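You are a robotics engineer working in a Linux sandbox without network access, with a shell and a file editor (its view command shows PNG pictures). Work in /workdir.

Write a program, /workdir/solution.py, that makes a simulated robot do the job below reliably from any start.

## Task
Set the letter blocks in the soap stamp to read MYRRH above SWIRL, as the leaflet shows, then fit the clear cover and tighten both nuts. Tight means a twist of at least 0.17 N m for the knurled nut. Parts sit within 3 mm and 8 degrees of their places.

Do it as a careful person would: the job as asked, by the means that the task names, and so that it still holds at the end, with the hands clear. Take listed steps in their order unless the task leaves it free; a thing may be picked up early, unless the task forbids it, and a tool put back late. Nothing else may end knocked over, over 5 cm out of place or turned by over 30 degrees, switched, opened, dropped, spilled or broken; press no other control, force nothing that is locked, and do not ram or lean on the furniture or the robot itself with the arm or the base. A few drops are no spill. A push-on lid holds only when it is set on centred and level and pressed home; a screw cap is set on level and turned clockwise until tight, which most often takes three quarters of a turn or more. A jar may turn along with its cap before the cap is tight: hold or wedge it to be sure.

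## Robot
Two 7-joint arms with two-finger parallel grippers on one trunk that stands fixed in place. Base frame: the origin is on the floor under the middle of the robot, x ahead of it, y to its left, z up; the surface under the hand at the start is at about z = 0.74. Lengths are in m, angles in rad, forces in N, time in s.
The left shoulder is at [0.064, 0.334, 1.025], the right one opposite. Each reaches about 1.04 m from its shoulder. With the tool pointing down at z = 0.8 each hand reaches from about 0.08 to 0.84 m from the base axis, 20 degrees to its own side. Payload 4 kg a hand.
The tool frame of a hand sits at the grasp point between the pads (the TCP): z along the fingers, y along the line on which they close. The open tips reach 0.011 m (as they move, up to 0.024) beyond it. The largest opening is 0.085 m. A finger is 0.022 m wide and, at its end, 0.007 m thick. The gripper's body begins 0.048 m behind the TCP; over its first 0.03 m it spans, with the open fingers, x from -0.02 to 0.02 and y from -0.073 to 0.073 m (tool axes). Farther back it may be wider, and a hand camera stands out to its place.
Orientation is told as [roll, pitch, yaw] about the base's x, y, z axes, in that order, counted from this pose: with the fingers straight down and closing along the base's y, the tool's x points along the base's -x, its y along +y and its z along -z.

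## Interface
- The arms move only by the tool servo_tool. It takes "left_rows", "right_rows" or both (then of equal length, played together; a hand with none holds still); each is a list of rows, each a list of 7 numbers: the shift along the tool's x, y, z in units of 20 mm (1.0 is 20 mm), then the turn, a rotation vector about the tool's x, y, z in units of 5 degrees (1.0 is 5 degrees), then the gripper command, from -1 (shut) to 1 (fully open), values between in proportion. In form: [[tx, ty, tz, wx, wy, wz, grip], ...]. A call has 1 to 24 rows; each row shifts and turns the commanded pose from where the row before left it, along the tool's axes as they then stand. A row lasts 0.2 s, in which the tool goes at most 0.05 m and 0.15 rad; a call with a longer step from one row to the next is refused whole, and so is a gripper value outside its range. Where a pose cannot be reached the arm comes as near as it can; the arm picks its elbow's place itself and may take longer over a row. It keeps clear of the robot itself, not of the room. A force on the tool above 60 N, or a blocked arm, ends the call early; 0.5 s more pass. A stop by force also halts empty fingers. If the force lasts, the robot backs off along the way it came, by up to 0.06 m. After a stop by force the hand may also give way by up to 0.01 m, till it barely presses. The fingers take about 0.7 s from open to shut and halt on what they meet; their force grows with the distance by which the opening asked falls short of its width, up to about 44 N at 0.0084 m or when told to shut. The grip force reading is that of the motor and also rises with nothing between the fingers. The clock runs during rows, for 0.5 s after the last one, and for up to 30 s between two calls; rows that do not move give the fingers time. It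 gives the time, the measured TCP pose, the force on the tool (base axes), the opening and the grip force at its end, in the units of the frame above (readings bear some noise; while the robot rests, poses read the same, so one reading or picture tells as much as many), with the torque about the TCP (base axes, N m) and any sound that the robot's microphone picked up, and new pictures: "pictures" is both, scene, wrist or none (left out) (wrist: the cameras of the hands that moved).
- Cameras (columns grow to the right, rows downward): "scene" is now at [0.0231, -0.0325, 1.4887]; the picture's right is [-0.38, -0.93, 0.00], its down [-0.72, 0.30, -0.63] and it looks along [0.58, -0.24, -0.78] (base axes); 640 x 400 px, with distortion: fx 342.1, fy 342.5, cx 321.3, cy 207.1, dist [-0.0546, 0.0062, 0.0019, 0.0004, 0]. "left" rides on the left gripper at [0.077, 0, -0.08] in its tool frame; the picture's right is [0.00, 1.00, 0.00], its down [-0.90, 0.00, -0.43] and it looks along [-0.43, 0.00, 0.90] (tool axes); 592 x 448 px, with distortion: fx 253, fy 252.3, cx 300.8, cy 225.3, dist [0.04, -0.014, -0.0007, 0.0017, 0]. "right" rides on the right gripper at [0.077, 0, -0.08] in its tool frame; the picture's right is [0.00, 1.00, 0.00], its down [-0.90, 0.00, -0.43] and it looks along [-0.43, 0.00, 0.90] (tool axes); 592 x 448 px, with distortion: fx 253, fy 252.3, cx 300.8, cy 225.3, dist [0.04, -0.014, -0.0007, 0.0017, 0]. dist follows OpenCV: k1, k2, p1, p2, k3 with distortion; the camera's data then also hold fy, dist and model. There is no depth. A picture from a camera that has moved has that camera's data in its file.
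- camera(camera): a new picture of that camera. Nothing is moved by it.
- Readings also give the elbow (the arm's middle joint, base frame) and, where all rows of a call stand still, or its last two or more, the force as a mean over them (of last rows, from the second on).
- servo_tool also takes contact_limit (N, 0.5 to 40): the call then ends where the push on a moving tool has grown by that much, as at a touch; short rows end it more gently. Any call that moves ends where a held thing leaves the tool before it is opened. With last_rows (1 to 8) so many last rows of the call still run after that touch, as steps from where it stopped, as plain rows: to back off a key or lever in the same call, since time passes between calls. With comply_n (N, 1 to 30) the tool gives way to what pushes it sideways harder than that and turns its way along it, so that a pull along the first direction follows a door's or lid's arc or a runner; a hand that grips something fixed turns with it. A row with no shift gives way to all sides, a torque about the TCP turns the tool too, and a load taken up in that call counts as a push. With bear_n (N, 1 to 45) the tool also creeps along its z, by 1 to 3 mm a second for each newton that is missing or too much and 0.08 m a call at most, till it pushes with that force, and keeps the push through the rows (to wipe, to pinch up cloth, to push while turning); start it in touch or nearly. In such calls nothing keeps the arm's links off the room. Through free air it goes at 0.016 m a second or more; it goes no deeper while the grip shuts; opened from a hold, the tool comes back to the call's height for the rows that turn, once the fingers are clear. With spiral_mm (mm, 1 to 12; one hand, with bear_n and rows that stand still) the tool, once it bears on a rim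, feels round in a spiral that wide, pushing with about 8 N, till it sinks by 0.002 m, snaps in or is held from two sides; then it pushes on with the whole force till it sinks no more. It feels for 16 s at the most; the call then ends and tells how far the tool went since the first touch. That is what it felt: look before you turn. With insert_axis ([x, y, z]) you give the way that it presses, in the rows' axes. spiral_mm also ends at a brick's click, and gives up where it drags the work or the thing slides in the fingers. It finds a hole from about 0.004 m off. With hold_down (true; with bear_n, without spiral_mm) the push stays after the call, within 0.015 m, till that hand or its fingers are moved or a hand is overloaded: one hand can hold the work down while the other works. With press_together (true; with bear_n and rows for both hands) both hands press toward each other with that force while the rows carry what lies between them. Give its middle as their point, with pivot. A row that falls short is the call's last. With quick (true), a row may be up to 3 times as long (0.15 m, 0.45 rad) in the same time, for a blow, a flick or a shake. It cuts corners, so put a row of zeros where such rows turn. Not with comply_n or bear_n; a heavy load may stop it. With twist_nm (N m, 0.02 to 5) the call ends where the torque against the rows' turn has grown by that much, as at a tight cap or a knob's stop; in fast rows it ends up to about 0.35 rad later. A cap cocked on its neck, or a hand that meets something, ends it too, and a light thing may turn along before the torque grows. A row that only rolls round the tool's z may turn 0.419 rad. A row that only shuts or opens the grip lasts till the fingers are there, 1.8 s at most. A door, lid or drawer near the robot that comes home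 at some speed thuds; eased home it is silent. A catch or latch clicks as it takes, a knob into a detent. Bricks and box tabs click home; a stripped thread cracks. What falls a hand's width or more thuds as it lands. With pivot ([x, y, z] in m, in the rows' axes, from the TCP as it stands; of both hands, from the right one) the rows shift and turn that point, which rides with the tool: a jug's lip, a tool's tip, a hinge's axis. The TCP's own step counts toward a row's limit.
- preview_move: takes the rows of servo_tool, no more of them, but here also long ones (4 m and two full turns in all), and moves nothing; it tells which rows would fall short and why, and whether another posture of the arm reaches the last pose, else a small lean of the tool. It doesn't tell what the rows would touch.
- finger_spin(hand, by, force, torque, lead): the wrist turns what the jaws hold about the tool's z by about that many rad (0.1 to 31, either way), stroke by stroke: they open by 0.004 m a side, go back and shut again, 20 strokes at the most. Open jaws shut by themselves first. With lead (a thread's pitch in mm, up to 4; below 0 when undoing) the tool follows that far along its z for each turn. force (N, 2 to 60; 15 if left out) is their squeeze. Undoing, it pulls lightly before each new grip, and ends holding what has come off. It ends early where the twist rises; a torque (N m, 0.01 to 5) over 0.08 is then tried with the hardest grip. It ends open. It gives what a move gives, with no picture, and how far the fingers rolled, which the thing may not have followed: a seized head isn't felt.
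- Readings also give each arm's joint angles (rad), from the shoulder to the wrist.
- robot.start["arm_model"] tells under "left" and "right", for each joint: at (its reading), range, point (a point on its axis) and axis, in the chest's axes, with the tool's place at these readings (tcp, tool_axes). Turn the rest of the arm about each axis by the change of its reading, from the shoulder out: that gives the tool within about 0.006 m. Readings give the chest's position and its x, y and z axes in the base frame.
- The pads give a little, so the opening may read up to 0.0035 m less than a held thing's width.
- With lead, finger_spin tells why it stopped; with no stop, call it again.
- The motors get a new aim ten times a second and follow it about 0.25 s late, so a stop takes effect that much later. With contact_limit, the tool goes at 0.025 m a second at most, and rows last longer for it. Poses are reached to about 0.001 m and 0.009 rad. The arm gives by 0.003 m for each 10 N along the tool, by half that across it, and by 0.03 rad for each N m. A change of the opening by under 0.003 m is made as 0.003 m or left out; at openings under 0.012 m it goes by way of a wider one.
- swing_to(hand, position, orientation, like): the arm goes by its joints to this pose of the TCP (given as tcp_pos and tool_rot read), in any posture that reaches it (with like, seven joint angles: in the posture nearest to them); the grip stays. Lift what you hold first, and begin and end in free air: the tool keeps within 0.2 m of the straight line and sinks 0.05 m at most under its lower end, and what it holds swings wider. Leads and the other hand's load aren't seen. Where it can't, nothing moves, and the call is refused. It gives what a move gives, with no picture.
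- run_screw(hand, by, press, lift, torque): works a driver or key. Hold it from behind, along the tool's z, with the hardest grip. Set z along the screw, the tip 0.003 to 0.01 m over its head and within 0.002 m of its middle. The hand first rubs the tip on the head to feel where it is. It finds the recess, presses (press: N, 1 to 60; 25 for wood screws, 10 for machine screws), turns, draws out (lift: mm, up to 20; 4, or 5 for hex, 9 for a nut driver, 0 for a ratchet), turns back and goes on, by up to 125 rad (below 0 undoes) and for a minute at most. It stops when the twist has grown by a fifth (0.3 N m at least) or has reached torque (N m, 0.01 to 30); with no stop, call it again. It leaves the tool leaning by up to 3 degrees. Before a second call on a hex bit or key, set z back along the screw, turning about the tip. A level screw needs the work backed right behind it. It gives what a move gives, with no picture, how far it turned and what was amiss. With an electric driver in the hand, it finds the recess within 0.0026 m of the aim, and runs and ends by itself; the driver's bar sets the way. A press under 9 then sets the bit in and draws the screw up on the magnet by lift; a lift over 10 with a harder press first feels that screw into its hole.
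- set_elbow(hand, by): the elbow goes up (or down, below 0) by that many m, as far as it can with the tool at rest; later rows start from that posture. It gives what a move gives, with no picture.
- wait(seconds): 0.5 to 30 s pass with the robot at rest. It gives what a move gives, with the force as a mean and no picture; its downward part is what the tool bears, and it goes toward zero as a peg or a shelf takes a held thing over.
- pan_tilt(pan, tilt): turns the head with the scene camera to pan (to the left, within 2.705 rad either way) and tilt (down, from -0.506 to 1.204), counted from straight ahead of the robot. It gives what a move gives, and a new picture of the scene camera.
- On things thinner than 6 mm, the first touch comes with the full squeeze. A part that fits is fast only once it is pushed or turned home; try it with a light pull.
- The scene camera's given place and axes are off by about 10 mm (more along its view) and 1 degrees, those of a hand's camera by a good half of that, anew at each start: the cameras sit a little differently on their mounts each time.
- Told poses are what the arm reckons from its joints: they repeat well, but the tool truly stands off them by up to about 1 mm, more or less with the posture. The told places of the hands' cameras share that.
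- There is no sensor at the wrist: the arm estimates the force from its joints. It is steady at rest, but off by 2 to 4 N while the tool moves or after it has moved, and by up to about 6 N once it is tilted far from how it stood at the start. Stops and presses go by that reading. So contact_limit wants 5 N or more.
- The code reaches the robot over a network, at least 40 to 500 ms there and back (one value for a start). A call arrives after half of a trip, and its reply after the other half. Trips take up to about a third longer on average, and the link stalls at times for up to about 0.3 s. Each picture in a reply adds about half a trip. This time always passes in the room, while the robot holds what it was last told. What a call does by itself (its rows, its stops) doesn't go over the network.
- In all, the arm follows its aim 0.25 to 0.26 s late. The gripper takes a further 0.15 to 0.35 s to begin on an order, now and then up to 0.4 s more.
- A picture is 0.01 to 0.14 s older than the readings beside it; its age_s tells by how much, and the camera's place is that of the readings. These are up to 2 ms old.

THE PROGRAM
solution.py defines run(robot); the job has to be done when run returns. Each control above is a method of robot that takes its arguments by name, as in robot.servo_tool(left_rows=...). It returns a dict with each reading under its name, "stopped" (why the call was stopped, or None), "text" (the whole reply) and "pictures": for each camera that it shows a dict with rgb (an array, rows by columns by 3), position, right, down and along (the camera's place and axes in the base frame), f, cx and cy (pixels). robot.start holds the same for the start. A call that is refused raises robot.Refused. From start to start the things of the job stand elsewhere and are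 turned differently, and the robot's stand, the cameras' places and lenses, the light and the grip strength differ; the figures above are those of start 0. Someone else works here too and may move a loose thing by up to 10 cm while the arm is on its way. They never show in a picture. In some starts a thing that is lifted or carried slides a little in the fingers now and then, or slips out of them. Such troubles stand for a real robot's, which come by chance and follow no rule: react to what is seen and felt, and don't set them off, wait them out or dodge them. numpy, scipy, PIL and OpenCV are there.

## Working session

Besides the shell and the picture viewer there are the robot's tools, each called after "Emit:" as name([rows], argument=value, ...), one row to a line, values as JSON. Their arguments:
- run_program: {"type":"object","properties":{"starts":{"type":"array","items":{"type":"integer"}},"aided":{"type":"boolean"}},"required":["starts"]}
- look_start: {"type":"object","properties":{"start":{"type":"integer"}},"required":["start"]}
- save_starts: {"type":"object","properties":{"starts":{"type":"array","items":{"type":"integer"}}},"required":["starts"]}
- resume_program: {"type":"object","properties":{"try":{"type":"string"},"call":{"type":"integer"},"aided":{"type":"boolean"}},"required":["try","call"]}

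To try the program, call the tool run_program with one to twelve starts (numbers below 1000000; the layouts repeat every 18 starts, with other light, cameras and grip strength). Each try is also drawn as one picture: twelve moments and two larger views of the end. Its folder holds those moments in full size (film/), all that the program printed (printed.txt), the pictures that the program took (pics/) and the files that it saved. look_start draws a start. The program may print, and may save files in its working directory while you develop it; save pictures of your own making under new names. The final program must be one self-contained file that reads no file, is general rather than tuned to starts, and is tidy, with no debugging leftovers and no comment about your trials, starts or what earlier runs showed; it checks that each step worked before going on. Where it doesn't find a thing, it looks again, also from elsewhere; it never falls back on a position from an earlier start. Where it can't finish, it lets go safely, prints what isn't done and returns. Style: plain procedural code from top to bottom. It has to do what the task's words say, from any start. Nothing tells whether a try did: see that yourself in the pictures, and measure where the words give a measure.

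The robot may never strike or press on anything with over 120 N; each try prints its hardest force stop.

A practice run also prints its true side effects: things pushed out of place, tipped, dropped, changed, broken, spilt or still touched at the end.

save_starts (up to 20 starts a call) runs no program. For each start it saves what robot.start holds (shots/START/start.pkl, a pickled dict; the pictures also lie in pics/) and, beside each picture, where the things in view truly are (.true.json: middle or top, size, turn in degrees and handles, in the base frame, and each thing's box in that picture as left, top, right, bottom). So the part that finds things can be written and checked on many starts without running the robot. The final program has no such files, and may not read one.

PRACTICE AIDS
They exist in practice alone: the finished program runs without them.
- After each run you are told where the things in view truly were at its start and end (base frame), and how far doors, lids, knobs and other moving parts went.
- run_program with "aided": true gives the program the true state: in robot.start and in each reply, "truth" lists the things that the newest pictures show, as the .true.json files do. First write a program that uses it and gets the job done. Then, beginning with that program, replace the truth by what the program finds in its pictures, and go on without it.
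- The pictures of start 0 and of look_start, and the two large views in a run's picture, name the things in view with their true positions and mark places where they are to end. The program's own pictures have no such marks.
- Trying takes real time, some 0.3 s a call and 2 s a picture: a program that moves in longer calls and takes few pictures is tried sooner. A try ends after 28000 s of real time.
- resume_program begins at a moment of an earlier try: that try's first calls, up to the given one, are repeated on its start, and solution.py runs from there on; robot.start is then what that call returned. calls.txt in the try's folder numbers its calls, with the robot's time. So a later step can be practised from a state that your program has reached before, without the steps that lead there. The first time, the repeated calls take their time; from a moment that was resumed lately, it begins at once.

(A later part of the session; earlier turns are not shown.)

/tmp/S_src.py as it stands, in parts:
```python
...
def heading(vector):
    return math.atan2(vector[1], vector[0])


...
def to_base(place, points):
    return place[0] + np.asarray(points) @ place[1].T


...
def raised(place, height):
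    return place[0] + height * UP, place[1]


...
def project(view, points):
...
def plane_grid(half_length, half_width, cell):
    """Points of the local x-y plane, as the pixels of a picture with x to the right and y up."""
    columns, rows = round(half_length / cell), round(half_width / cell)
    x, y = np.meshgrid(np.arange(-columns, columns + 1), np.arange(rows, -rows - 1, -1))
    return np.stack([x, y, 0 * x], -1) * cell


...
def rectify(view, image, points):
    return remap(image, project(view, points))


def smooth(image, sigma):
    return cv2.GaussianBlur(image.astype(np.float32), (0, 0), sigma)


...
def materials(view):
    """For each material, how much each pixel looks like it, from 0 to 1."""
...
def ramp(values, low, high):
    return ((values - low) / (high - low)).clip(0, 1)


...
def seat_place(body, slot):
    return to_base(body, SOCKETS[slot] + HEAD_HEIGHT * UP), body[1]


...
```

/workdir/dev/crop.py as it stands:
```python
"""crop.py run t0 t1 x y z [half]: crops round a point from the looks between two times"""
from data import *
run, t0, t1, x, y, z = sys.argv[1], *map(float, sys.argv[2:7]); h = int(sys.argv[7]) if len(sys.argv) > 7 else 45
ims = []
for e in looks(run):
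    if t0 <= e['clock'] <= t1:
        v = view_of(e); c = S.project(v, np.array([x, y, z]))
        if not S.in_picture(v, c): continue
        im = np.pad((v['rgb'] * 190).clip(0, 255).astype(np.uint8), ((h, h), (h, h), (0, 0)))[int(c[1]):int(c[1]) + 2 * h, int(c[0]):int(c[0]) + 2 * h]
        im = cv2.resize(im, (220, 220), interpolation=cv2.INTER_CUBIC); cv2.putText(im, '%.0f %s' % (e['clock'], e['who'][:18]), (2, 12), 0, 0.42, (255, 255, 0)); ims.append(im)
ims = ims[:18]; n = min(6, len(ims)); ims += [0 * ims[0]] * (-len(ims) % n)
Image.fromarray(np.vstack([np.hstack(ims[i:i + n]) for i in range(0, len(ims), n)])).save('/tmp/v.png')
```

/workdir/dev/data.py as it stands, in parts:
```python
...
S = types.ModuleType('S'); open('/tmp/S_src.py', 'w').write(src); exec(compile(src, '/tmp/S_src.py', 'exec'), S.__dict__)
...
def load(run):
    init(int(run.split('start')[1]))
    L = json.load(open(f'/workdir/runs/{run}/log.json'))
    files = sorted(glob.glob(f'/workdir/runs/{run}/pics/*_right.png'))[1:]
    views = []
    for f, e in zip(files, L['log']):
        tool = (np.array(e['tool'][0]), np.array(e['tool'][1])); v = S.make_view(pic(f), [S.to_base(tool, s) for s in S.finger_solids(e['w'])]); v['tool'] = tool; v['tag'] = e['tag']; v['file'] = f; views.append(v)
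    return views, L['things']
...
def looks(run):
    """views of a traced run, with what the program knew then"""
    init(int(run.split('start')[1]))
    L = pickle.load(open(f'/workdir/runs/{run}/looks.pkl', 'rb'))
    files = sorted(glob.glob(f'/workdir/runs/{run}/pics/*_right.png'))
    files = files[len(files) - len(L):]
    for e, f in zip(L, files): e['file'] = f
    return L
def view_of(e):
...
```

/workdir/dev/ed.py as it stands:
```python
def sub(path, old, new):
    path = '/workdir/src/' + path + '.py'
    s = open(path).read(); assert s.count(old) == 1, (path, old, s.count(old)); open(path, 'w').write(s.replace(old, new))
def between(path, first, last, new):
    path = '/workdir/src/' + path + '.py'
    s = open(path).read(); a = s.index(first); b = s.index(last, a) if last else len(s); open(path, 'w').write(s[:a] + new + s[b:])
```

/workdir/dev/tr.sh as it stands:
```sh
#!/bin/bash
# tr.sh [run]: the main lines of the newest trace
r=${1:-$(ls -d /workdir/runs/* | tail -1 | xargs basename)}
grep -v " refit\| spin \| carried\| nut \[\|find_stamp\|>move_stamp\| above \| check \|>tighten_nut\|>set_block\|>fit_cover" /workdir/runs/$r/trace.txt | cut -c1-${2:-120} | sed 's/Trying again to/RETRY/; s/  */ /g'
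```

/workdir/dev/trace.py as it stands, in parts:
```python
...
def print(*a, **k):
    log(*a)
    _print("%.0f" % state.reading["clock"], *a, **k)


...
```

```bash
cd /workdir; dev/tr.sh 035_start7 170 | grep -v "rescue sees \[\]\|ELBOW" | sed -n '/DROP nut/,$p' | head -40;  grep " refit\|>" runs/035_start2/trace.txt | sed -n '/ 342/,$p' | head -5; python3 - <<'E'
import sys; sys.path.insert(0,'/workdir/dev')
from data import *
for e in looks('035_start2'):
    if 330<e['clock']<700: print(round(e['clock']), e['who'], e['body'][0].round(4), round(np.degrees(S.heading(e['body'][1][:,0]))), end=' | ')
E
```

```text
348 look_over<do_the_job [ 0.4071 -0.4167  0.758 ] -79 | 350 look_over<search [ 0.4075 -0.4165  0.758 ] -79 | 353 look_over<search [ 0.4078 -0.4166  0.758 ] -79 | 357 search<inner [ 0.4073 -0.4165  0.758 ] -79 | 361 search<inner [ 0.4062 -0.4167  0.758 ] -79 | 364 search<inner [ 0.4087 -0.4174  0.758 ] -79 | 367 search<inner [ 0.4087 -0.4174  0.758 ] -79 | 370 search<inner [ 0.4087 -0.4174  0.758 ] -79 | 373 search<inner [ 0.4087 -0.4174  0.758 ] -79 | 378 search<inner [ 0.4087 -0.4174  0.758 ] -79 | 381 search<inner [ 0.4087 -0.4174  0.758 ] -79 | 385 search<inner [ 0.4087 -0.4174  0.758 ] -79 | 391 search<inner [ 0.4087 -0.4174  0.758 ] -79 | 393 search<inner [ 0.4077 -0.4163  0.758 ] -79 | 396 search<inner [ 0.4072 -0.4173  0.758 ] -79 | 400 search<inner [ 0.4075 -0.4185  0.758 ] -79 | 406 search<inner [ 0.4094 -0.4171  0.758 ] -79 | 411 search<inner [ 0.4086 -0.4335  0.758 ] -79 | 414 search<inner [ 0.4086 -0.4335  0.758 ] -79 | 419 search<inner [ 0.4086 -0.4335  0.758 ] -79 | 422 search<inner [ 0.4086 -0.4335  0.758 ] -79 | 425 search<inner [ 0.4086 -0.4335  0.758 ] -79 | 429 search<inner [ 0.4086 -0.4335  0.758 ] -79 | 432 search<inner [ 0.4086 -0.4335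  0.758 ] -79 | 435 search<inner [ 0.4086 -0.4335  0.758 ] -79 | 438 search<inner [ 0.4086 -0.4335  0.758 ] -79 | 444 look_over<rescue [ 0.4086 -0.4335  0.758 ] -79 | 445 look_over<rescue [ 0.4086 -0.4335  0.758 ] -79 | 446 look_over<rescue [ 0.4086 -0.4335  0.758 ] -79 | 447 look_over<rescue [ 0.4086 -0.4335  0.758 ] -79 | 448 look_over<search [ 0.4086 -0.4335  0.758 ] -79 | 452 search<inner [ 0.4075 -0.4167  0.758 ] -79 | 456 search<inner [ 0.4063 -0.4167  0.758 ] -79 | 459 search<inner [ 0.4084 -0.417   0.758 ] -79 | 462 search<inner [ 0.4084 -0.417   0.758 ] -79 | 465 search<inner [ 0.4084 -0.417   0.758 ] -79 | 468 search<inner [ 0.4084 -0.417   0.758 ] -79 | 472 search<inner [ 0.4084 -0.417   0.758 ] -79 | 475 search<inner [ 0.4084 -0.417   0.758 ] -79 | 479 search<inner [ 0.4084 -0.417   0.758 ] -79 | 484 search<inner [ 0.4084 -0.417   0.758 ] -79 | 487 search<inner [ 0.4075 -0.4161  0.758 ] -79 | 490 search<inner [ 0.4075 -0.4171  0.758 ] -79 | 494 search<inner [ 0.4078 -0.4188  0.758 ] -79 | 500 search<inner [ 0.4095 -0.417   0.758 ] -79 | 505 search<inner [ 0.4085 -0.4338  0.758 ] -79 | 509 search<inner [ 0.4085 -0.4338  0.758 ] -79 | 514 search<inner [ 0.4085 -0.4338  0.758 ] -79 | 517 search<inner [ 0.4085 -0.4338  0.758 ] -79 | 521 search<inner [ 0.4085 -0.4338  0.758 ] -79 | 525 search<inner [ 0.4085 -0.4338  0.758 ] -79 | 528 search<inner [ 0.4085 -0.4338  0.758 ] -79 | 531 search<inner [ 0.4085 -0.4338  0.758 ] -79 | 534 search<inner [ 0.4085 -0.4338  0.758 ] -79 | 540 look_over<rescue [ 0.4085 -0.4338  0.758 ] -79 | 541 look_over<rescue [ 0.4085 -0.4338  0.758 ] -79 | 542 look_over<rescue [ 0.4085 -0.4338  0.758 ] -79 | 543 look_over<rescue [ 0.4085 -0.4338  0.758 ] -79 | 544 look_over<search [ 0.4085 -0.4338  0.758 ] -79 | 548 search<inner [ 0.4073 -0.4166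  0.758 ] -79 | 552 search<inner [ 0.4063 -0.4166  0.758 ] -79 | 556 search<inner [ 0.4084 -0.4173  0.758 ] -79 | 559 search<inner [ 0.4084 -0.4173  0.758 ] -79 | 562 search<inner [ 0.4084 -0.4173  0.758 ] -79 | 564 search<inner [ 0.4084 -0.4173  0.758 ] -79 | 569 search<inner [ 0.4084 -0.4173  0.758 ] -79 | 571 search<inner [ 0.4084 -0.4173  0.758 ] -79 | 575 search<inner [ 0.4084 -0.4173  0.758 ] -79 | 580 search<inner [ 0.4084 -0.4173  0.758 ] -79 | 583 search<inner [ 0.4076 -0.4163  0.758 ] -79 | 586 search<inner [ 0.4073 -0.4172  0.758 ] -79 | 590 search<inner [ 0.408  -0.4185  0.758 ] -79 | 595 search<inner [ 0.4094 -0.4172  0.758 ] -79 | 600 search<inner [ 0.4088 -0.4341  0.758 ] -79 | 603 search<inner [ 0.4088 -0.4341  0.758 ] -79 | 608 search<inner [ 0.4088 -0.4341  0.758 ] -79 | 612 search<inner [ 0.4088 -0.4341  0.758 ] -79 | 614 search<inner [ 0.4088 -0.4341  0.758 ] -79 | 618 search<inner [ 0.4088 -0.4341  0.758 ] -79 | 621 search<inner [ 0.4088 -0.4341  0.758 ] -79 | 624 search<inner [ 0.4088 -0.4341  0.758 ] -79 | 627 search<inner [ 0.4088 -0.4341  0.758 ] -79 | 633 look_over<rescue [ 0.4088 -0.4341  0.758 ] -79 | 634 look_over<rescue [ 0.4088 -0.4341  0.758 ] -79 | 652 look_over<rescue [ 0.4088 -0.4341  0.758 ] -79 | 654 look_over<rescue [ 0.4088 -0.4341  0.758 ] -79 | 682 look_over<rescue [ 0.4088 -0.4341  0.758 ] -79 | 684 look_over<rescue [ 0.4088 -0.4341  0.758 ] -79 | 
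```

```bash
cd /workdir; grep -v "refit\|ELBOW\|rescue sees" runs/035_start7/trace.txt | sed -n '/>tighten_nut/,$p' | cut -c1-150 | head -30; cd dev; python3 crop.py 035_start0 800 962 0.392 -0.285 0.79 60; cp /tmp/v.png /tmp/v0.png
```

```text
  740.7 >tighten_nut 
  740.7 >move_stamp (1, 'body  upright [ 0.5343 -0.4157  0.758 ] -95 s1.00')
  740.7 >take body  upright [ 0.5343 -0.4157  0.758 ] -95 s1.00 turn 3.14 lean 0.00 room 0.074
  748.9 >put_down body
  753.8 carried 19 [ 0.3 -0.1 -0.1] 0.006 z 0.781 0.781 [-0.   0.1 -0.   0.  -0.1 -0.2  0.1]
  764.2 >take nut  upright [ 0.3522 -0.5888  0.756 ] 0 s1.00 turn 3.67 lean 0.00 room 0.118
  774.9 nut [ 0.3532 -0.5894  0.756 ] upright 0 [1.1, 0.72, 0.69, 0.57]
  785.1 FORCED DROP nut [ 0.35  -0.372  0.776] rel [153. -35.   6.]
  788.9 Trying again to tighten nut 1: the part slipped out of the fingers.
  798.8 nut [ 0.3497 -0.3641  0.756 ] upright 0 [1.07, 0.72, 0.59, 0.75]
  798.8 >search ('find_stamp', array([ 0.386, -0.22 ,  0.758]))
  805.5 nut [ 0.3486 -0.3624  0.756 ] upright 0 [1.1, 0.78, 0.83, 0.63]
  809.2 >tighten_nut 
  809.2 >move_stamp (1, 'body  upright [ 0.3863 -0.22    0.758 ] -90 s1.00')
  809.2 >take nut  upright [ 0.3486 -0.3624  0.756 ] 0 s1.10 turn 3.14 lean 0.00 room 0.020
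  814.1 nut [ 0.3503 -0.3635  0.756 ] upright 0 [1.07, 0.7, 0.65, 0.51]
  824.8 carried 21 [ 0.5  0.2 -0.1] 0.005 z 0.836 0.836 [ 0.5  0.3  0.7  0.1 -0.6  0.   0.6]
  826.5 carried 2 [-0.4 -0.5 -0. ] 0.005 z 0.836 0.836 [ 0.5  0.3  0.7  0.1 -0.6  0.   0.6]
  836.8 left 0.07 [-0.6, 0.5, 0.7] 33.9
  837.8 above [ 0.3 -0.1 -0.7]
  840.5 down [ 0.1 -0.   0.6] [0.5, -0.5, -1.1]
  899.6 spin 12.566 None [ 0.386      -0.2771      0.81599857] -1.676 0.0372
  960.1 spin 12.566 None [ 0.3855     -0.2773      0.81479857] -1.691 0.0372
 1020.0 spin 12.566 None [ 0.3859     -0.2775      0.81189857] -1.719 0.0372
 1032.7 spin 0.192 the twist at the wrist rose to the torque asked for [ 0.3853     -0.2787      0.81199857] -1.957 0.0372
 1045.8 spin 0.017 the twist at the wrist rose to the torque asked for [ 0.3854     -0.2783      0.81189857] -2.142 0.0372
 1057.9 spin 0.017 the twist at the wrist rose to the torque asked for [ 0.3857     -0.278       0.81199857] -2.169 0.0372
 1067.0 >tighten_nut 
 1067.0 >move_stamp (0, 'body  upright [ 0.386  -0.2201  0.758 ] -90 s1.00')
 1067.0 >take body  upright [ 0.386  -0.2201  0.758 ] -90 s1.00 turn 3.14 lean 0.00 room 0.094
```

View /tmp/v0.png

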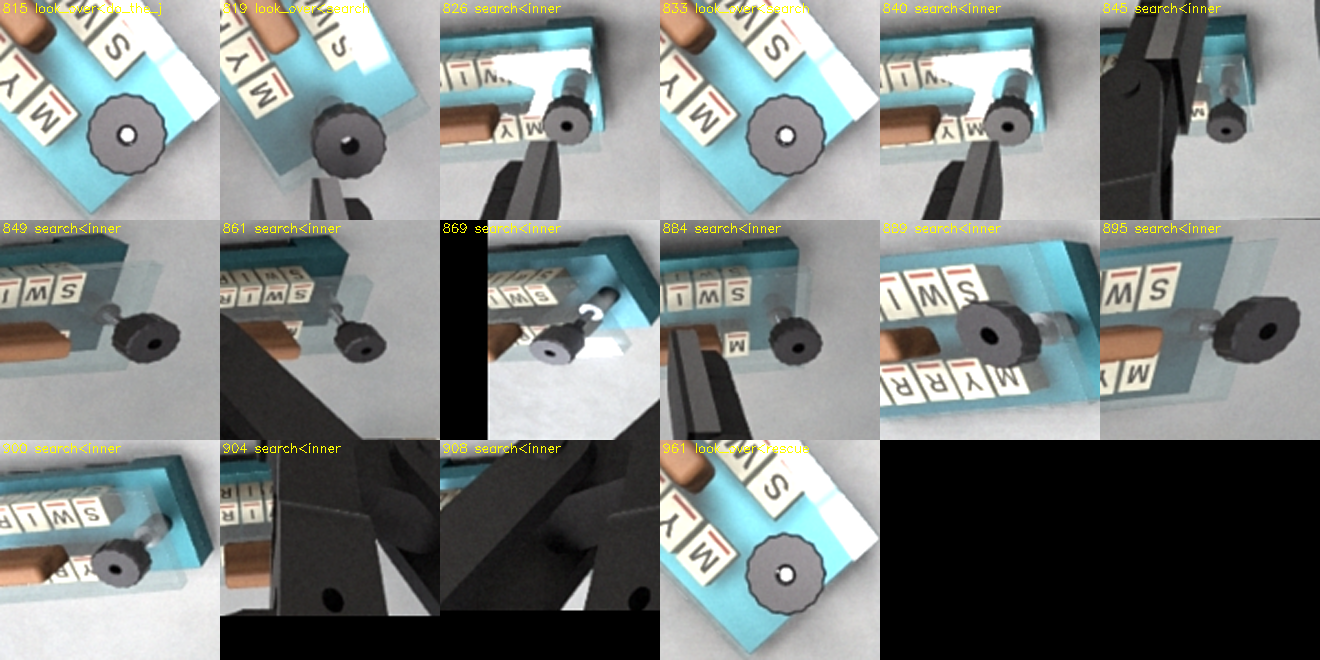

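```bash
cd /workdir; grep -v "refit\|ELBOW\| spin \| nut \[" runs/035_start7/trace.txt | sed -n '/ 1067.0 >take/,$p' | cut -c1-150 | head -30; cd dev; python3 crop.py 035_start6 580 660 0.50 -0.27 0.775 60; cp /tmp/v.png /tmp/v0.png
```

```text
 1067.0 >take body  upright [ 0.386  -0.2201  0.758 ] -90 s1.00 turn 3.14 lean 0.00 room 0.094
 1076.1 >put_down body
 1081.2 FORCED DROP body [ 0.386 -0.22   0.793] rel [ 0. -1. 29.]
 1086.1 Trying again to tighten nut 2: the part slipped out of the fingers.
 1090.1 >search ('find_stamp', array([ 0.387, -0.219,  0.758]))
 1095.8 >tighten_nut 
 1095.8 >move_stamp (0, 'body  upright [ 0.3855 -0.2183  0.758 ] 58 s1.00')
 1095.8 >take body  upright [ 0.3855 -0.2183  0.758 ] 58 s1.00 turn 3.14 lean 0.00 room 0.097
 1107.1 >put_down body
 1109.4 carried 6 [ 0.   0.1 -0.8] 0.002 z 0.782 0.782 [-0.2  0.1 -0.3  0.   0.2 -0.2 -0.2]
 1120.0 >take nut  upright [ 0.794  -0.1491  0.756 ] 0 s1.04 turn 3.67 lean 0.20 room 0.022
 1133.1 >put_down nut
 1139.6 carried 23 [-0.1 -0.1  0.2] 0.001 z 0.812 0.779 [-0.1  0.1 -0.2  0.   0.1 -0.2 -0.1]
 1147.0 >take nut  upright [ 0.5848 -0.3405  0.756 ] 0 s1.06 turn 3.14 lean 0.00 room 0.023
 1156.8 Trying again to tighten nut 2: the fingers did not close on the part as they should.
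 1161.5 >search ('find_stamp', array([ 0.386, -0.218,  0.758]))
 1167.8 >tighten_nut 
 1167.8 >move_stamp (0, 'body  upright [ 0.3867 -0.2197  0.758 ] 89 s1.00')
 1167.8 >take nut  upright [ 0.4897 -0.3413  0.756 ] 0 s1.04 turn 3.14 lean 0.00 room 0.047
 1185.0 Trying again to tighten nut 2: the part slipped out of the fingers.
 1196.6 >search ('find_stamp', array([ 0.386, -0.22 ,  0.758]))
 1207.4 >tighten_nut 
 1207.4 >search ('gather', array([ 0.386, -0.277,  0.876]))
 1309.8 >rescue ('nut', np.float64(0.0), array([ 0.3861    , -0.2773    ,  0.87649857]))
 1315.0 rescue sees []
 1315.0 >rescue ('nut', np.float64(1.5707963267948966), array([ 0.3861    , -0.2773    ,  0.87649857]))
 1316.0 rescue sees []
 1316.0 >rescue ('nut', np.float64(0.7853981633974483), array([ 0.3861    , -0.2773    ,  0.87649857]))
 1317.0 rescue sees []
 1317.0 >rescue ('nut', np.float64(2.356194490192345), array([ 0.3861    , -0.2773    ,  0.87649857]))
```

View /tmp/v0.png

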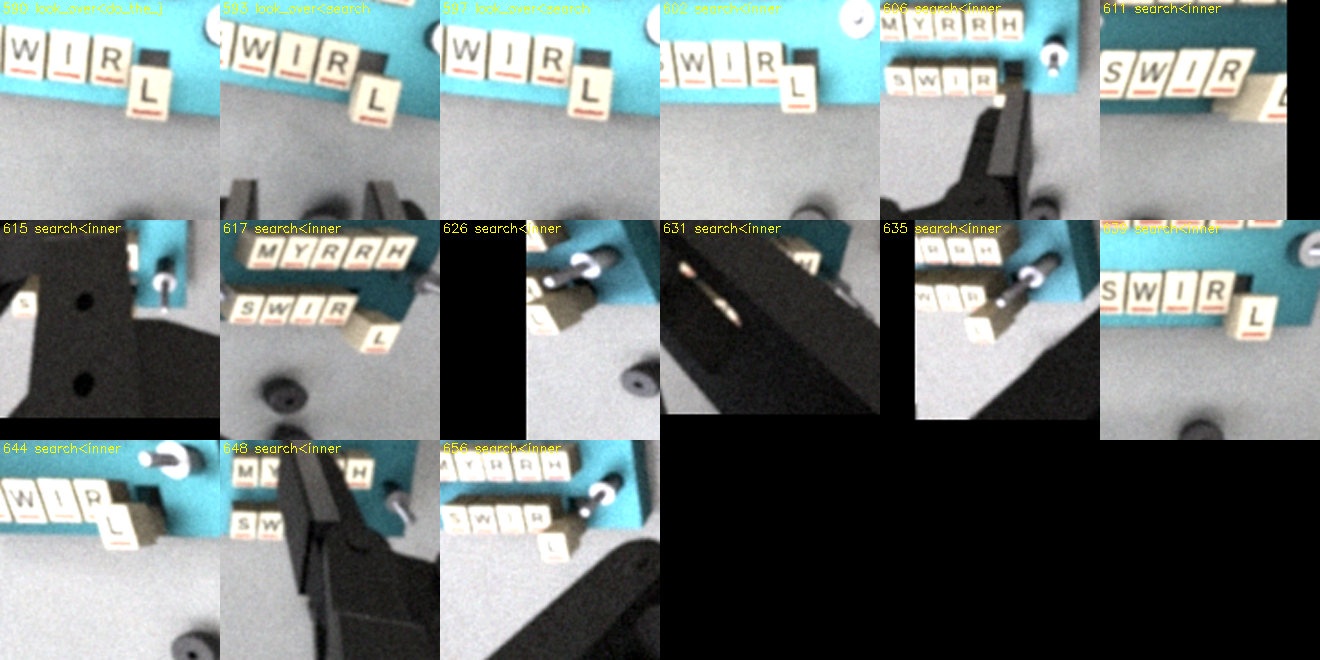

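```bash
cd /workdir; grep -h "raise_up block" runs/03[0-9]*/trace.txt runs/02[4-9]*/trace.txt | sed 's/.*raise_up block *//' | awk '{print $NF, $0}' | sort | cut -c1-60 | awk 'NR<=45' | column -c 200; echo; grep -h "raise_up block" runs/03[0-9]*/trace.txt runs/02[4-9]*/trace.txt | wc -l; head -c 900 runs/035_start3/calls.txt; grep -h "refused" runs/*/trace.txt | cut -c9-80 | sort | uniq -c
python3 - <<'E'
import sys; sys.path.insert(0,'/workdir/dev')
from data import *
import glob
W=[]
for d in sorted(glob.glob('/workdir/runs/03[2-5]*')):
    try: L=pickle.load(open(d+'/looks.pkl','rb'))
    except Exception as e: continue
    for e in L:
        w=e['tool'][0]-0.3095*e['tool'][1][:,2]
        W.append((np.hypot(*w[:2]),*w,d[-10:],e['clock'],e['who']))
W.sort()
for w in W[:12]: print(np.round(w[:4],3),w[4:])
E
```

```text
62
1 7.5 s swing_to
2 15.0 s swing_to
3 15.2 s camera
4 17.8 s swing_to
5 18.0 s camera
6 21.2 s swing_to
7 21.4 s camera
8 23.8 s swing_to
9 24.0 s camera
10 26.6 s swing_to
11 26.8 s camera
12 29.3 s swing_to
13 29.5 s camera
14 31.6 s swing_to
15 31.9 s camera
16 34.4 s swing_to
17 34.6 s camera
18 37.0 s swing_to
19 37.2 s camera
20 43.1 s swing_to
21 43.3 s camera
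22 49.0 s swing_to
23 49.2 s camera
24 54.8 s swing_to
25 55.0 s camera
26 66.2 s swing_to
27 66.5 s camera
28 78.9 s swing_to
29 79.2 s camera
30 91.9 s servo_tool
31 95.6 s swing_to
32 95.8 s camera
33 97.6 s servo_tool
34 99.5 s servo_tool
35 101.0 s servo_tool
36 106.6 s servo_tool
37 110.1 s servo_tool
38 110.3 s camera
39 111.4 s servo_tool
40 114.7 s servo_tool
41 116.1 s servo_tool
42 117.6 s servo_tool
43 118.7 s servo_tool
44 118.9 s camera
45 120.6 s servo_tool
46 126.8 s swing_to
47 133.1 s swing_to
48 133.3 s cam      7 swing refused: it found no way there; nothing moved
[ 0.257  0.256 -0.021  1.152] ('035_start9', 74.5, 'views_of_body<get_to_know_the_table')
[ 0.259  0.258 -0.021  1.152] ('032_start9', 74.6, 'views_of_body<get_to_know_the_table')
[ 0.301  0.297 -0.053  1.033] ('035_start6', 248.2, 'take<inner')
[ 0.312  0.26  -0.171  1.16 ] ('035_start9', 897.6, 'look_over<rescue')
[ 0.312  0.261 -0.171  1.16 ] ('035_start9', 623.6, 'look_over<rescue')
[ 0.312  0.261 -0.172  1.16 ] ('035_start9', 625.7, 'look_over<rescue')
[ 0.312  0.261 -0.172  1.16 ] ('035_start9', 626.7, 'look_over<rescue')
[ 0.312  0.261 -0.172  1.16 ] ('035_start9', 627.8, 'look_over<search')
[ 0.312  0.261 -0.172  1.16 ] ('035_start9', 624.6, 'look_over<rescue')
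[ 0.312  0.305 -0.069  1.034] ('035_start6', 309.2, 'take<inner')
[ 0.313  0.262 -0.171  1.16 ] ('035_start9', 898.6, 'look_over<rescue')
[ 0.313  0.262 -0.171  1.16 ] ('035_start9', 899.7, 'look_over<rescue')bash: column: command not found
```

```bash
cd /workdir; grep -h "raise_up block" runs/03[0-9]*/trace.txt runs/02[4-9]*/trace.txt | sed 's/.*raise_up block *//' | awk '{print $NF, $1, $2, $3, $4}' | sort | tr '\n' ';' | tr -d '[]'; echo; for k in 4 9 5; do echo == $k; dev/tr.sh 035_start$k 150 | grep -v "rescue sees \[\]\|ELBOW\|down \[\|>rescue\|>search" | tail -12; done
```

```text
s0.70 face 0.7821 0.1674 0.749;s0.71 face  0.7424 -0.2894;s0.71 face 0.7824 0.1674 0.749;s0.72 top 0.7842 0.302 0.748;s0.73 face  0.7417 -0.2894;s0.73 face  0.742 -0.2897;s0.73 face  0.7498 -0.224;s0.73 top  0.754 -0.2752;s0.74 top 0.7846 0.309 0.748;s0.74 top 0.7874 0.1762 0.748;s0.75 face  0.7418 -0.2901;s0.75 top  0.9327 -0.0043;s0.75 top  0.9345 -0.005;s0.76 top 0.7846 0.3107 0.748;s0.77 top 0.7868 0.176 0.748;s0.77 top 0.7869 0.1756 0.748;s0.85 top  0.5404 -0.4074;s0.90 face  0.7183 -0.3787;s0.91 face  0.3849 -0.3393;s0.91 face  0.3854 -0.3389;s0.92 face  0.3845 -0.3397;s0.92 face  0.3849 -0.3393;s0.92 face  0.3851 -0.3392;s0.92 face  0.4452 -0.4199;s0.92 face  0.4867 -0.4284;s0.92 top  0.5866 -0.2989;s0.93 face  0.3848 -0.3393;s0.95 face  0.3847 -0.3467;s0.95 face  0.3851 -0.3395;s0.95 face  0.499 -0.3865;s0.95 face  0.5245 -0.3999;s0.95 face  0.5684 -0.3153;s0.96 face  0.3847 -0.5595;s0.96 face  0.3852 -0.5599;s0.96 face  0.3854 -0.5591;s0.96 face  0.4852 -0.1601;s0.96 face  0.5244 -0.4;s0.96 face  0.526 -0.723;s0.96 face  0.5279 -0.7225;s0.96 face  0.5457 -0.3992;s0.96 face  0.6708 -0.4696;s0.97 face  0.4646 -0.3403;s0.97 face  0.4652 -0.3601;s0.97 face  0.4653 -0.3412;s0.97 face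  0.4723 -0.4062;s0.97 face  0.4849 -0.3672;s0.97 face  0.485 -0.4198;s0.97 face  0.4868 -0.4228;s0.97 face  0.493 -0.4187;s0.97 face  0.5856 -0.3;s0.97 face  0.5856 -0.3003;s0.97 face  0.5858 -0.3;s0.97 face  0.5858 -0.3002;s0.97 face  0.5858 -0.3004;s0.97 face  0.5859 -0.2998;s0.97 side  0.4451 -0.2799;s0.98 face  0.4571 -0.3106;s0.98 face  0.4897 -0.4354;s0.98 face  0.5315 -0.3006;s0.98 side  0.4452 -0.5599;s0.98 side  0.4453 -0.4396;s0.98 top  0.544 -0.3803;
== 4
 296.4 >take block R upright [ 0.4452 -0.3987 0.7685] 0 s0.96 turn 3.14 lean 0.00 room 0.035
 310.0 FORCED DROP block [ 0.556 -0.411 0.832] rel [-0. 18. 61.]
 314.4 RETRY set R in socket 3: the part slipped out of the fingers.
 361.7 >raise_up block top [ 0.754 -0.2752 0.748 ] 169 s0.73
 364.3 >raise_up block face [ 0.7498 -0.224 0.749 ] 100 s0.73
 458.6 >raise_up block top [ 0.9345 -0.005 0.748 ] -98 s0.75
 560.7 >raise_up block top [ 0.9327 -0.0043 0.748 ] -99 s0.75
 590.4 >raise_up block face [ 0.7418 -0.2901 0.749 ] 85 s0.75
 615.2 >raise_up block face [ 0.742 -0.2897 0.749 ] 85 s0.73
 638.9 >raise_up block face [ 0.7424 -0.2894 0.749 ] 84 s0.71
 663.7 >raise_up block face [ 0.7417 -0.2894 0.749 ] 85 s0.73
 666.5 Not done, as a block was not found. Still to do: set R in socket 3, and the steps after it.
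== 9
 155.7 >take block Y upright [ 0.5675 -0.6257 0.7685] 126 s0.89 turn 0.00 lean 0.00 room 0.055
 185.1 >take block R upright [ 0.5452 -0.1847 0.7685] 163 s0.94 turn 0.00 lean 0.00 room 0.025
 208.8 >take block R upright [ 0.6501 -0.1975 0.7685] 168 s0.93 turn 0.00 lean 0.00 room 0.031
 234.1 >take block H upright [0.4283 0.0263 0.7685] 77 s0.92 turn 3.14 lean 0.00 room 0.061
 260.4 >take block S upright [ 0.5544 -0.3116 0.7685] -68 s0.93 turn 3.14 lean 0.00 room 0.023
 279.3 FORCED DROP block [ 0.452 -0.033 0.81 ] rel [-113. 43. 39.]
 283.1 RETRY set S in socket 6: the part slipped out of the fingers.
 294.6 >take block S upright [ 0.4376 -0.0295 0.7685] -101 s0.93 turn 0.00 lean 0.00 room 0.012
 315.7 >take block W upright [ 0.7086 -0.5201 0.7685] 127 s0.94 turn 3.14 lean 0.00 room 0.047
 342.8 FORCED DROP block [ 0.357 -0.097 0.833] rel [-16. -17. 63.]
 347.1 RETRY set W in socket 7: the part slipped out of the fingers.
 979.1 Not done, as a part was not found, however often it was looked for. Still to do: set W in socket 7, and the steps after it.
== 5
 1460.7 rescue sees [array([ 0.599, -0.452, 0.774])]
 1472.3 rescue pinch [ 0.5991 -0.4516 0.8078] 0.0
 1480.0 rescue sees [array([ 0.6 , -0.451, 0.774])]
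 1481.0 rescue sees [array([ 0.599, -0.451, 0.774])]
 1496.3 rescue pinch [ 0.5991 -0.4508 0.8294] 0.0
 1508.1 rescue sees [array([ 0.599, -0.451, 0.774])]
 1509.1 rescue sees [array([ 0.599, -0.45 , 0.774])]
 1522.4 rescue pinch [ 0.5984 -0.4511 0.8071] 0.0
 1531.5 rescue sees [array([ 0.557, -0.398, 0.774]), array([ 0.599, -0.459, 0.774])]
 1532.5 rescue sees [array([ 0.557, -0.397, 0.774]), array([ 0.599, -0.459, 0.774])]
 1546.5 rescue pinch [ 0.5981 -0.4588 0.8295] 0.0
 1626.5 Not done, as a part was not found, however often it was looked for. Still to do: set Y in socket 2, and the steps after it.
```

```bash
cd /workdir/dev; cat > t30.py <<'E'
from data import *
ims=[]
for run,t0,mat,pt in (('035_start9',347,'cream',None),('035_start4',314,'cream',None),('035_start6',582,'cream',None),('035_start2',342,'cream',None),('035_start7',1190,'dark',None),('035_start0',803,'dark',None)):
    L=[e for e in looks(run) if e['clock']>t0 and 'look_over<do_the' in e['who']][:1]
    for e in L:
        v=view_of(e); g=S.to_base(S.raised(e['body'],0.016),S.plane_grid(0.085,0.05,0.0004))
        a=(S.rectify(v,v['rgb'],g)*170).clip(0,255).astype(np.uint8)
        m=(S.rectify(v,S.materials(v)[mat],g)*255).astype(np.uint8)
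        ims.append(np.vstack([a,np.dstack([m]*3)]))
Image.fromarray(np.vstack([np.hstack(ims[:3]),np.hstack(ims[3:])])).save('/tmp/v.png')
E
python3 t30.py
```

```text
(no output)
```

View /tmp/v.png

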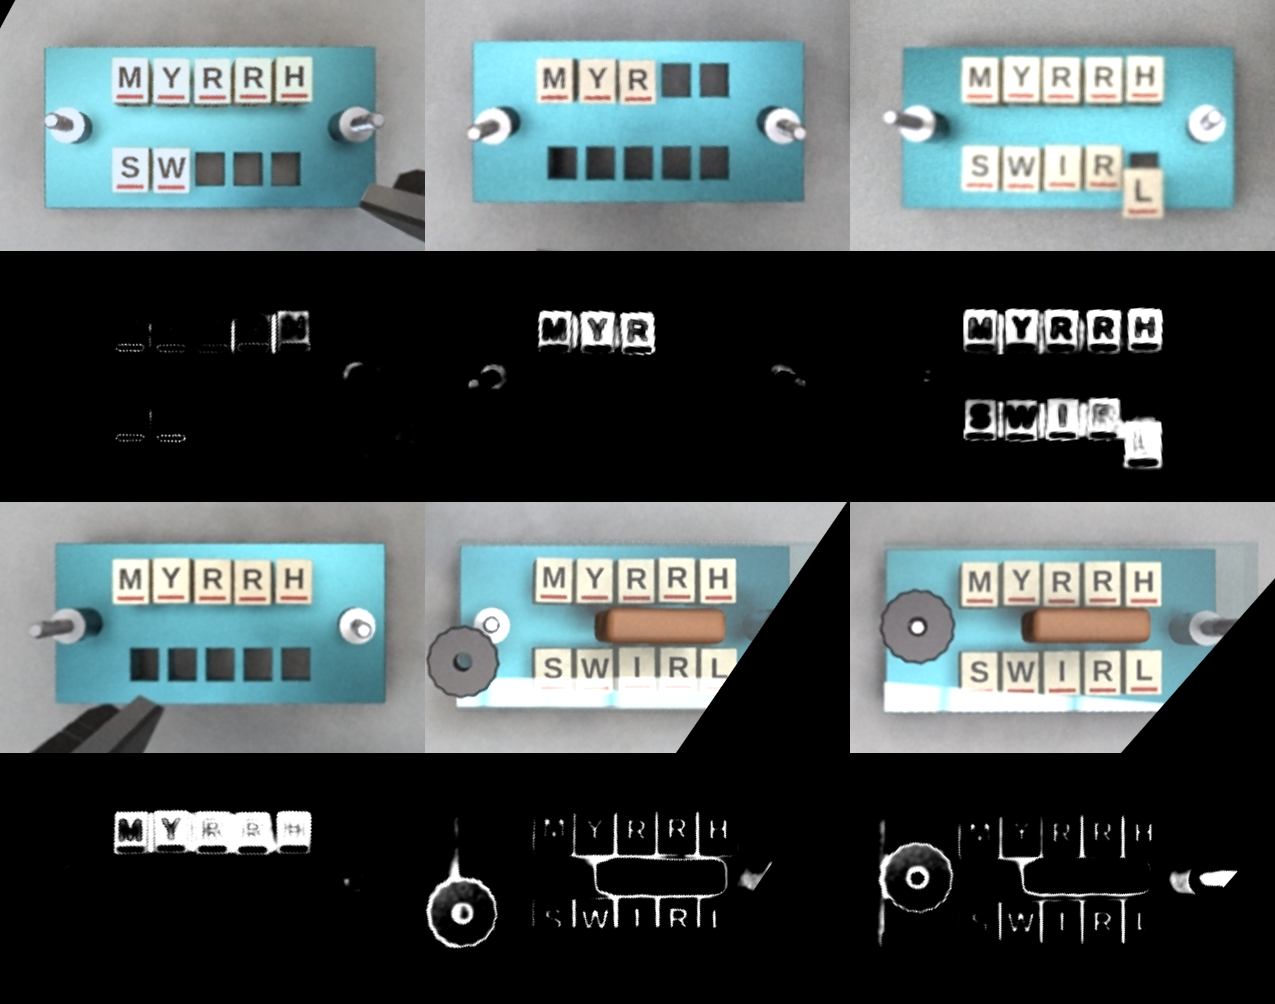

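```bash
cd /workdir/dev; cat > t31.py <<'E'
from data import *
for run,t0 in (('035_start9',347),('035_start4',314),('035_start6',582),('035_start2',342)):
    e=[e for e in looks(run) if e['clock']>t0 and 'look_over<do_the' in e['who']][0]
    v=view_of(e); raw=pic(e['file'])['rgb']
    out=[]
    for p in (S.to_base(S.seat_place(e['body'],0),[0.005,0.007,0]),S.to_base(S.seat_place(e['body'],1),[0.0055,-0.002,0]),S.to_base(e['body'],[0,0.05,-0.018]),S.to_base(e['body'],[0,0,0])):
        c=S.project(v,p).round().astype(int); out.append((raw[c[1],c[0]].tolist(), v['rgb'][c[1],c[0]].round(2).tolist()))
    print(run,[(a,np.round(b,2).tolist()) for a,b in out])
# share of clipped pixels over all runs
import collections
for k in range(18):
    for run in (f'035_start{k}',f'032_start{k}'):
        if os.path.exists(f'/workdir/runs/{run}/looks.pkl'):
            L=looks(run)[:60]; fr=[]; med=[]
            for e in L[::4]:
                raw=pic(e['file'])['rgb']; fr.append((raw.min(2)>=248).mean()); med.append(np.median(raw[:250].reshape(-1,3),axis=0))
            print(run,np.round(np.percentile(fr,[50,90,100]),3),np.median(med,axis=0),np.max(med,axis=0)); break
E
python3 t31.py
```

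```text
035_start9 [([255, 255, 249], [1.36, 1.43, 1.5]), ([254, 255, 245], [1.35, 1.43, 1.48]), ([175, 165, 152], [0.93, 0.93, 0.92]), ([149, 232, 229], [0.79, 1.3, 1.38])]
035_start4 [([237, 222, 203], [1.49, 1.43, 1.34]), ([232, 216, 194], [1.46, 1.39, 1.28]), ([156, 152, 151], [0.98, 0.98, 1.0]), ([105, 180, 191], [0.66, 1.16, 1.26])]
035_start6 [([210, 211, 190], [1.69, 1.67, 1.57]), ([208, 211, 191], [1.68, 1.67, 1.58]), ([124, 125, 119], [1.0, 0.99, 0.98]), ([101, 177, 180], [0.81, 1.4, 1.49])]
035_start2 [([254, 247, 220], [1.55, 1.53, 1.4]), ([250, 237, 206], [1.52, 1.47, 1.31]), ([146, 142, 136], [0.89, 0.88, 0.87]), ([101, 176, 185], [0.62, 1.09, 1.18])]
035_start0 [0.    0.005 0.009] [150. 148. 149.] [170. 171. 173.]
035_start1 [0.002 0.014 0.03 ] [182. 179. 175.] [203. 198. 193.]
035_start2 [0.    0.    0.001] [156. 154. 150.] [175. 172. 168.]
035_start3 [0.    0.    0.001] [146. 144. 136.] [165. 165. 156.]
035_start4 [0. 0. 0.] [150. 149. 147.] [169. 165. 162.]
035_start5 [0. 0. 0.] [142. 130. 119.] [160. 147. 135.]
035_start6 [0. 0. 0.] [111. 113. 108.] [125. 126. 121.]
035_start7 [0.    0.001 0.001] [134. 127. 123.] [163. 156. 151.]
035_start8 [0.001 0.013 0.025] [179. 173. 164.] [208. 197. 185.]
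035_start9 [0.001 0.003 0.006] [185. 176. 166.] [197. 190. 179.]
032_start10 [0. 0. 0.] [139. 139. 135.] [166. 163. 159.]
032_start11 [0.    0.    0.003] [155. 149. 145.] [167. 165. 160.]
032_start12 [0.    0.004 0.008] [174. 164. 153.] [196. 182. 168.]
032_start13 [0.    0.001 0.002] [158. 152. 148.] [169. 166. 161.]
032_start14 [0.    0.001 0.002] [152. 150. 153.] [166. 164. 167.]
032_start15 [0. 0. 0.] [130. 123. 116.] [161. 148. 139.]
032_start16 [0.    0.    0.001] [163. 153. 144.] [196. 184. 173.]
032_start17 [0.    0.    0.002] [136. 132. 125.] [162. 155. 148.]
```

```bash
cd /workdir/dev; cp -r ../src /tmp/src_bak_1130; python3 - <<'E'
from ed import sub, between
sub('p2','''    view["rgb"] /= np.median(''','''    view["overexposed"] = ramp(smooth(view["rgb"].max(2), 0.8), 243, 252)
    view["rgb"] /= np.median(''')
sub('p2','''        bright = ramp(relative, 1.12, 1.28) * ramp(warm, -0.01, 0.02)
''','''        bright = ramp(relative, 1.12, 1.28) * ramp(warm + 0.2 * view["overexposed"], -0.01, 0.02)
        neutral = ramp(-np.maximum(np.abs(warm), np.abs(ruddy)), -0.2, -0.12)
''')
sub('p2','''            "dark": ramp(-light / around, -0.7, -0.6) * ramp(-np.maximum(np.abs(warm), np.abs(ruddy)), -0.2, -0.12),
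''','''            "dark": ramp(-light / around, -0.7, -0.6) * neutral,
            "dim": ramp(-light / around, -0.84, -0.76) * neutral,
''')
E
cat > t32.py <<'E'
from data import *
ims=[]
for k in range(8,18):
    run=f'032_start{k}'
    L=[e for e in looks(run) if e['nutted'] and 'look_over' in e['who'] and not e['load']][:1]
    for e in L:
        v=view_of(e); g=S.to_base(S.raised(e['body'],0.025),S.plane_grid(0.1,0.06,0.0008))
        a=(S.rectify(v,v['rgb'],g)*170).clip(0,255).astype(np.uint8)
        m=(S.rectify(v,S.materials(v)['dim'],g)*255).astype(np.uint8)
        ims.append(np.vstack([a,np.dstack([m]*3)]))
for run,t0 in (('035_start7',1190),('035_start0',803)):
    for e in [e for e in looks(run) if e['clock']>t0 and 'look_over<do_the' in e['who']][:1]:
        v=view_of(e); g=S.to_base(S.raised(e['body'],0.025),S.plane_grid(0.1,0.06,0.0008))
        a=(S.rectify(v,v['rgb'],g)*170).clip(0,255).astype(np.uint8)
        m=(S.rectify(v,S.materials(v)['dim'],g)*255).astype(np.uint8)
        ims.append(np.vstack([a,np.dstack([m]*3)]))
ims+=[0*ims[0]]*(-len(ims)%4)
Image.fromarray(np.vstack([np.hstack(ims[i:i+4]) for i in range(0,len(ims),4)])).save('/tmp/v.png')
E
python3 t32.py
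```

```text
(no output)
```

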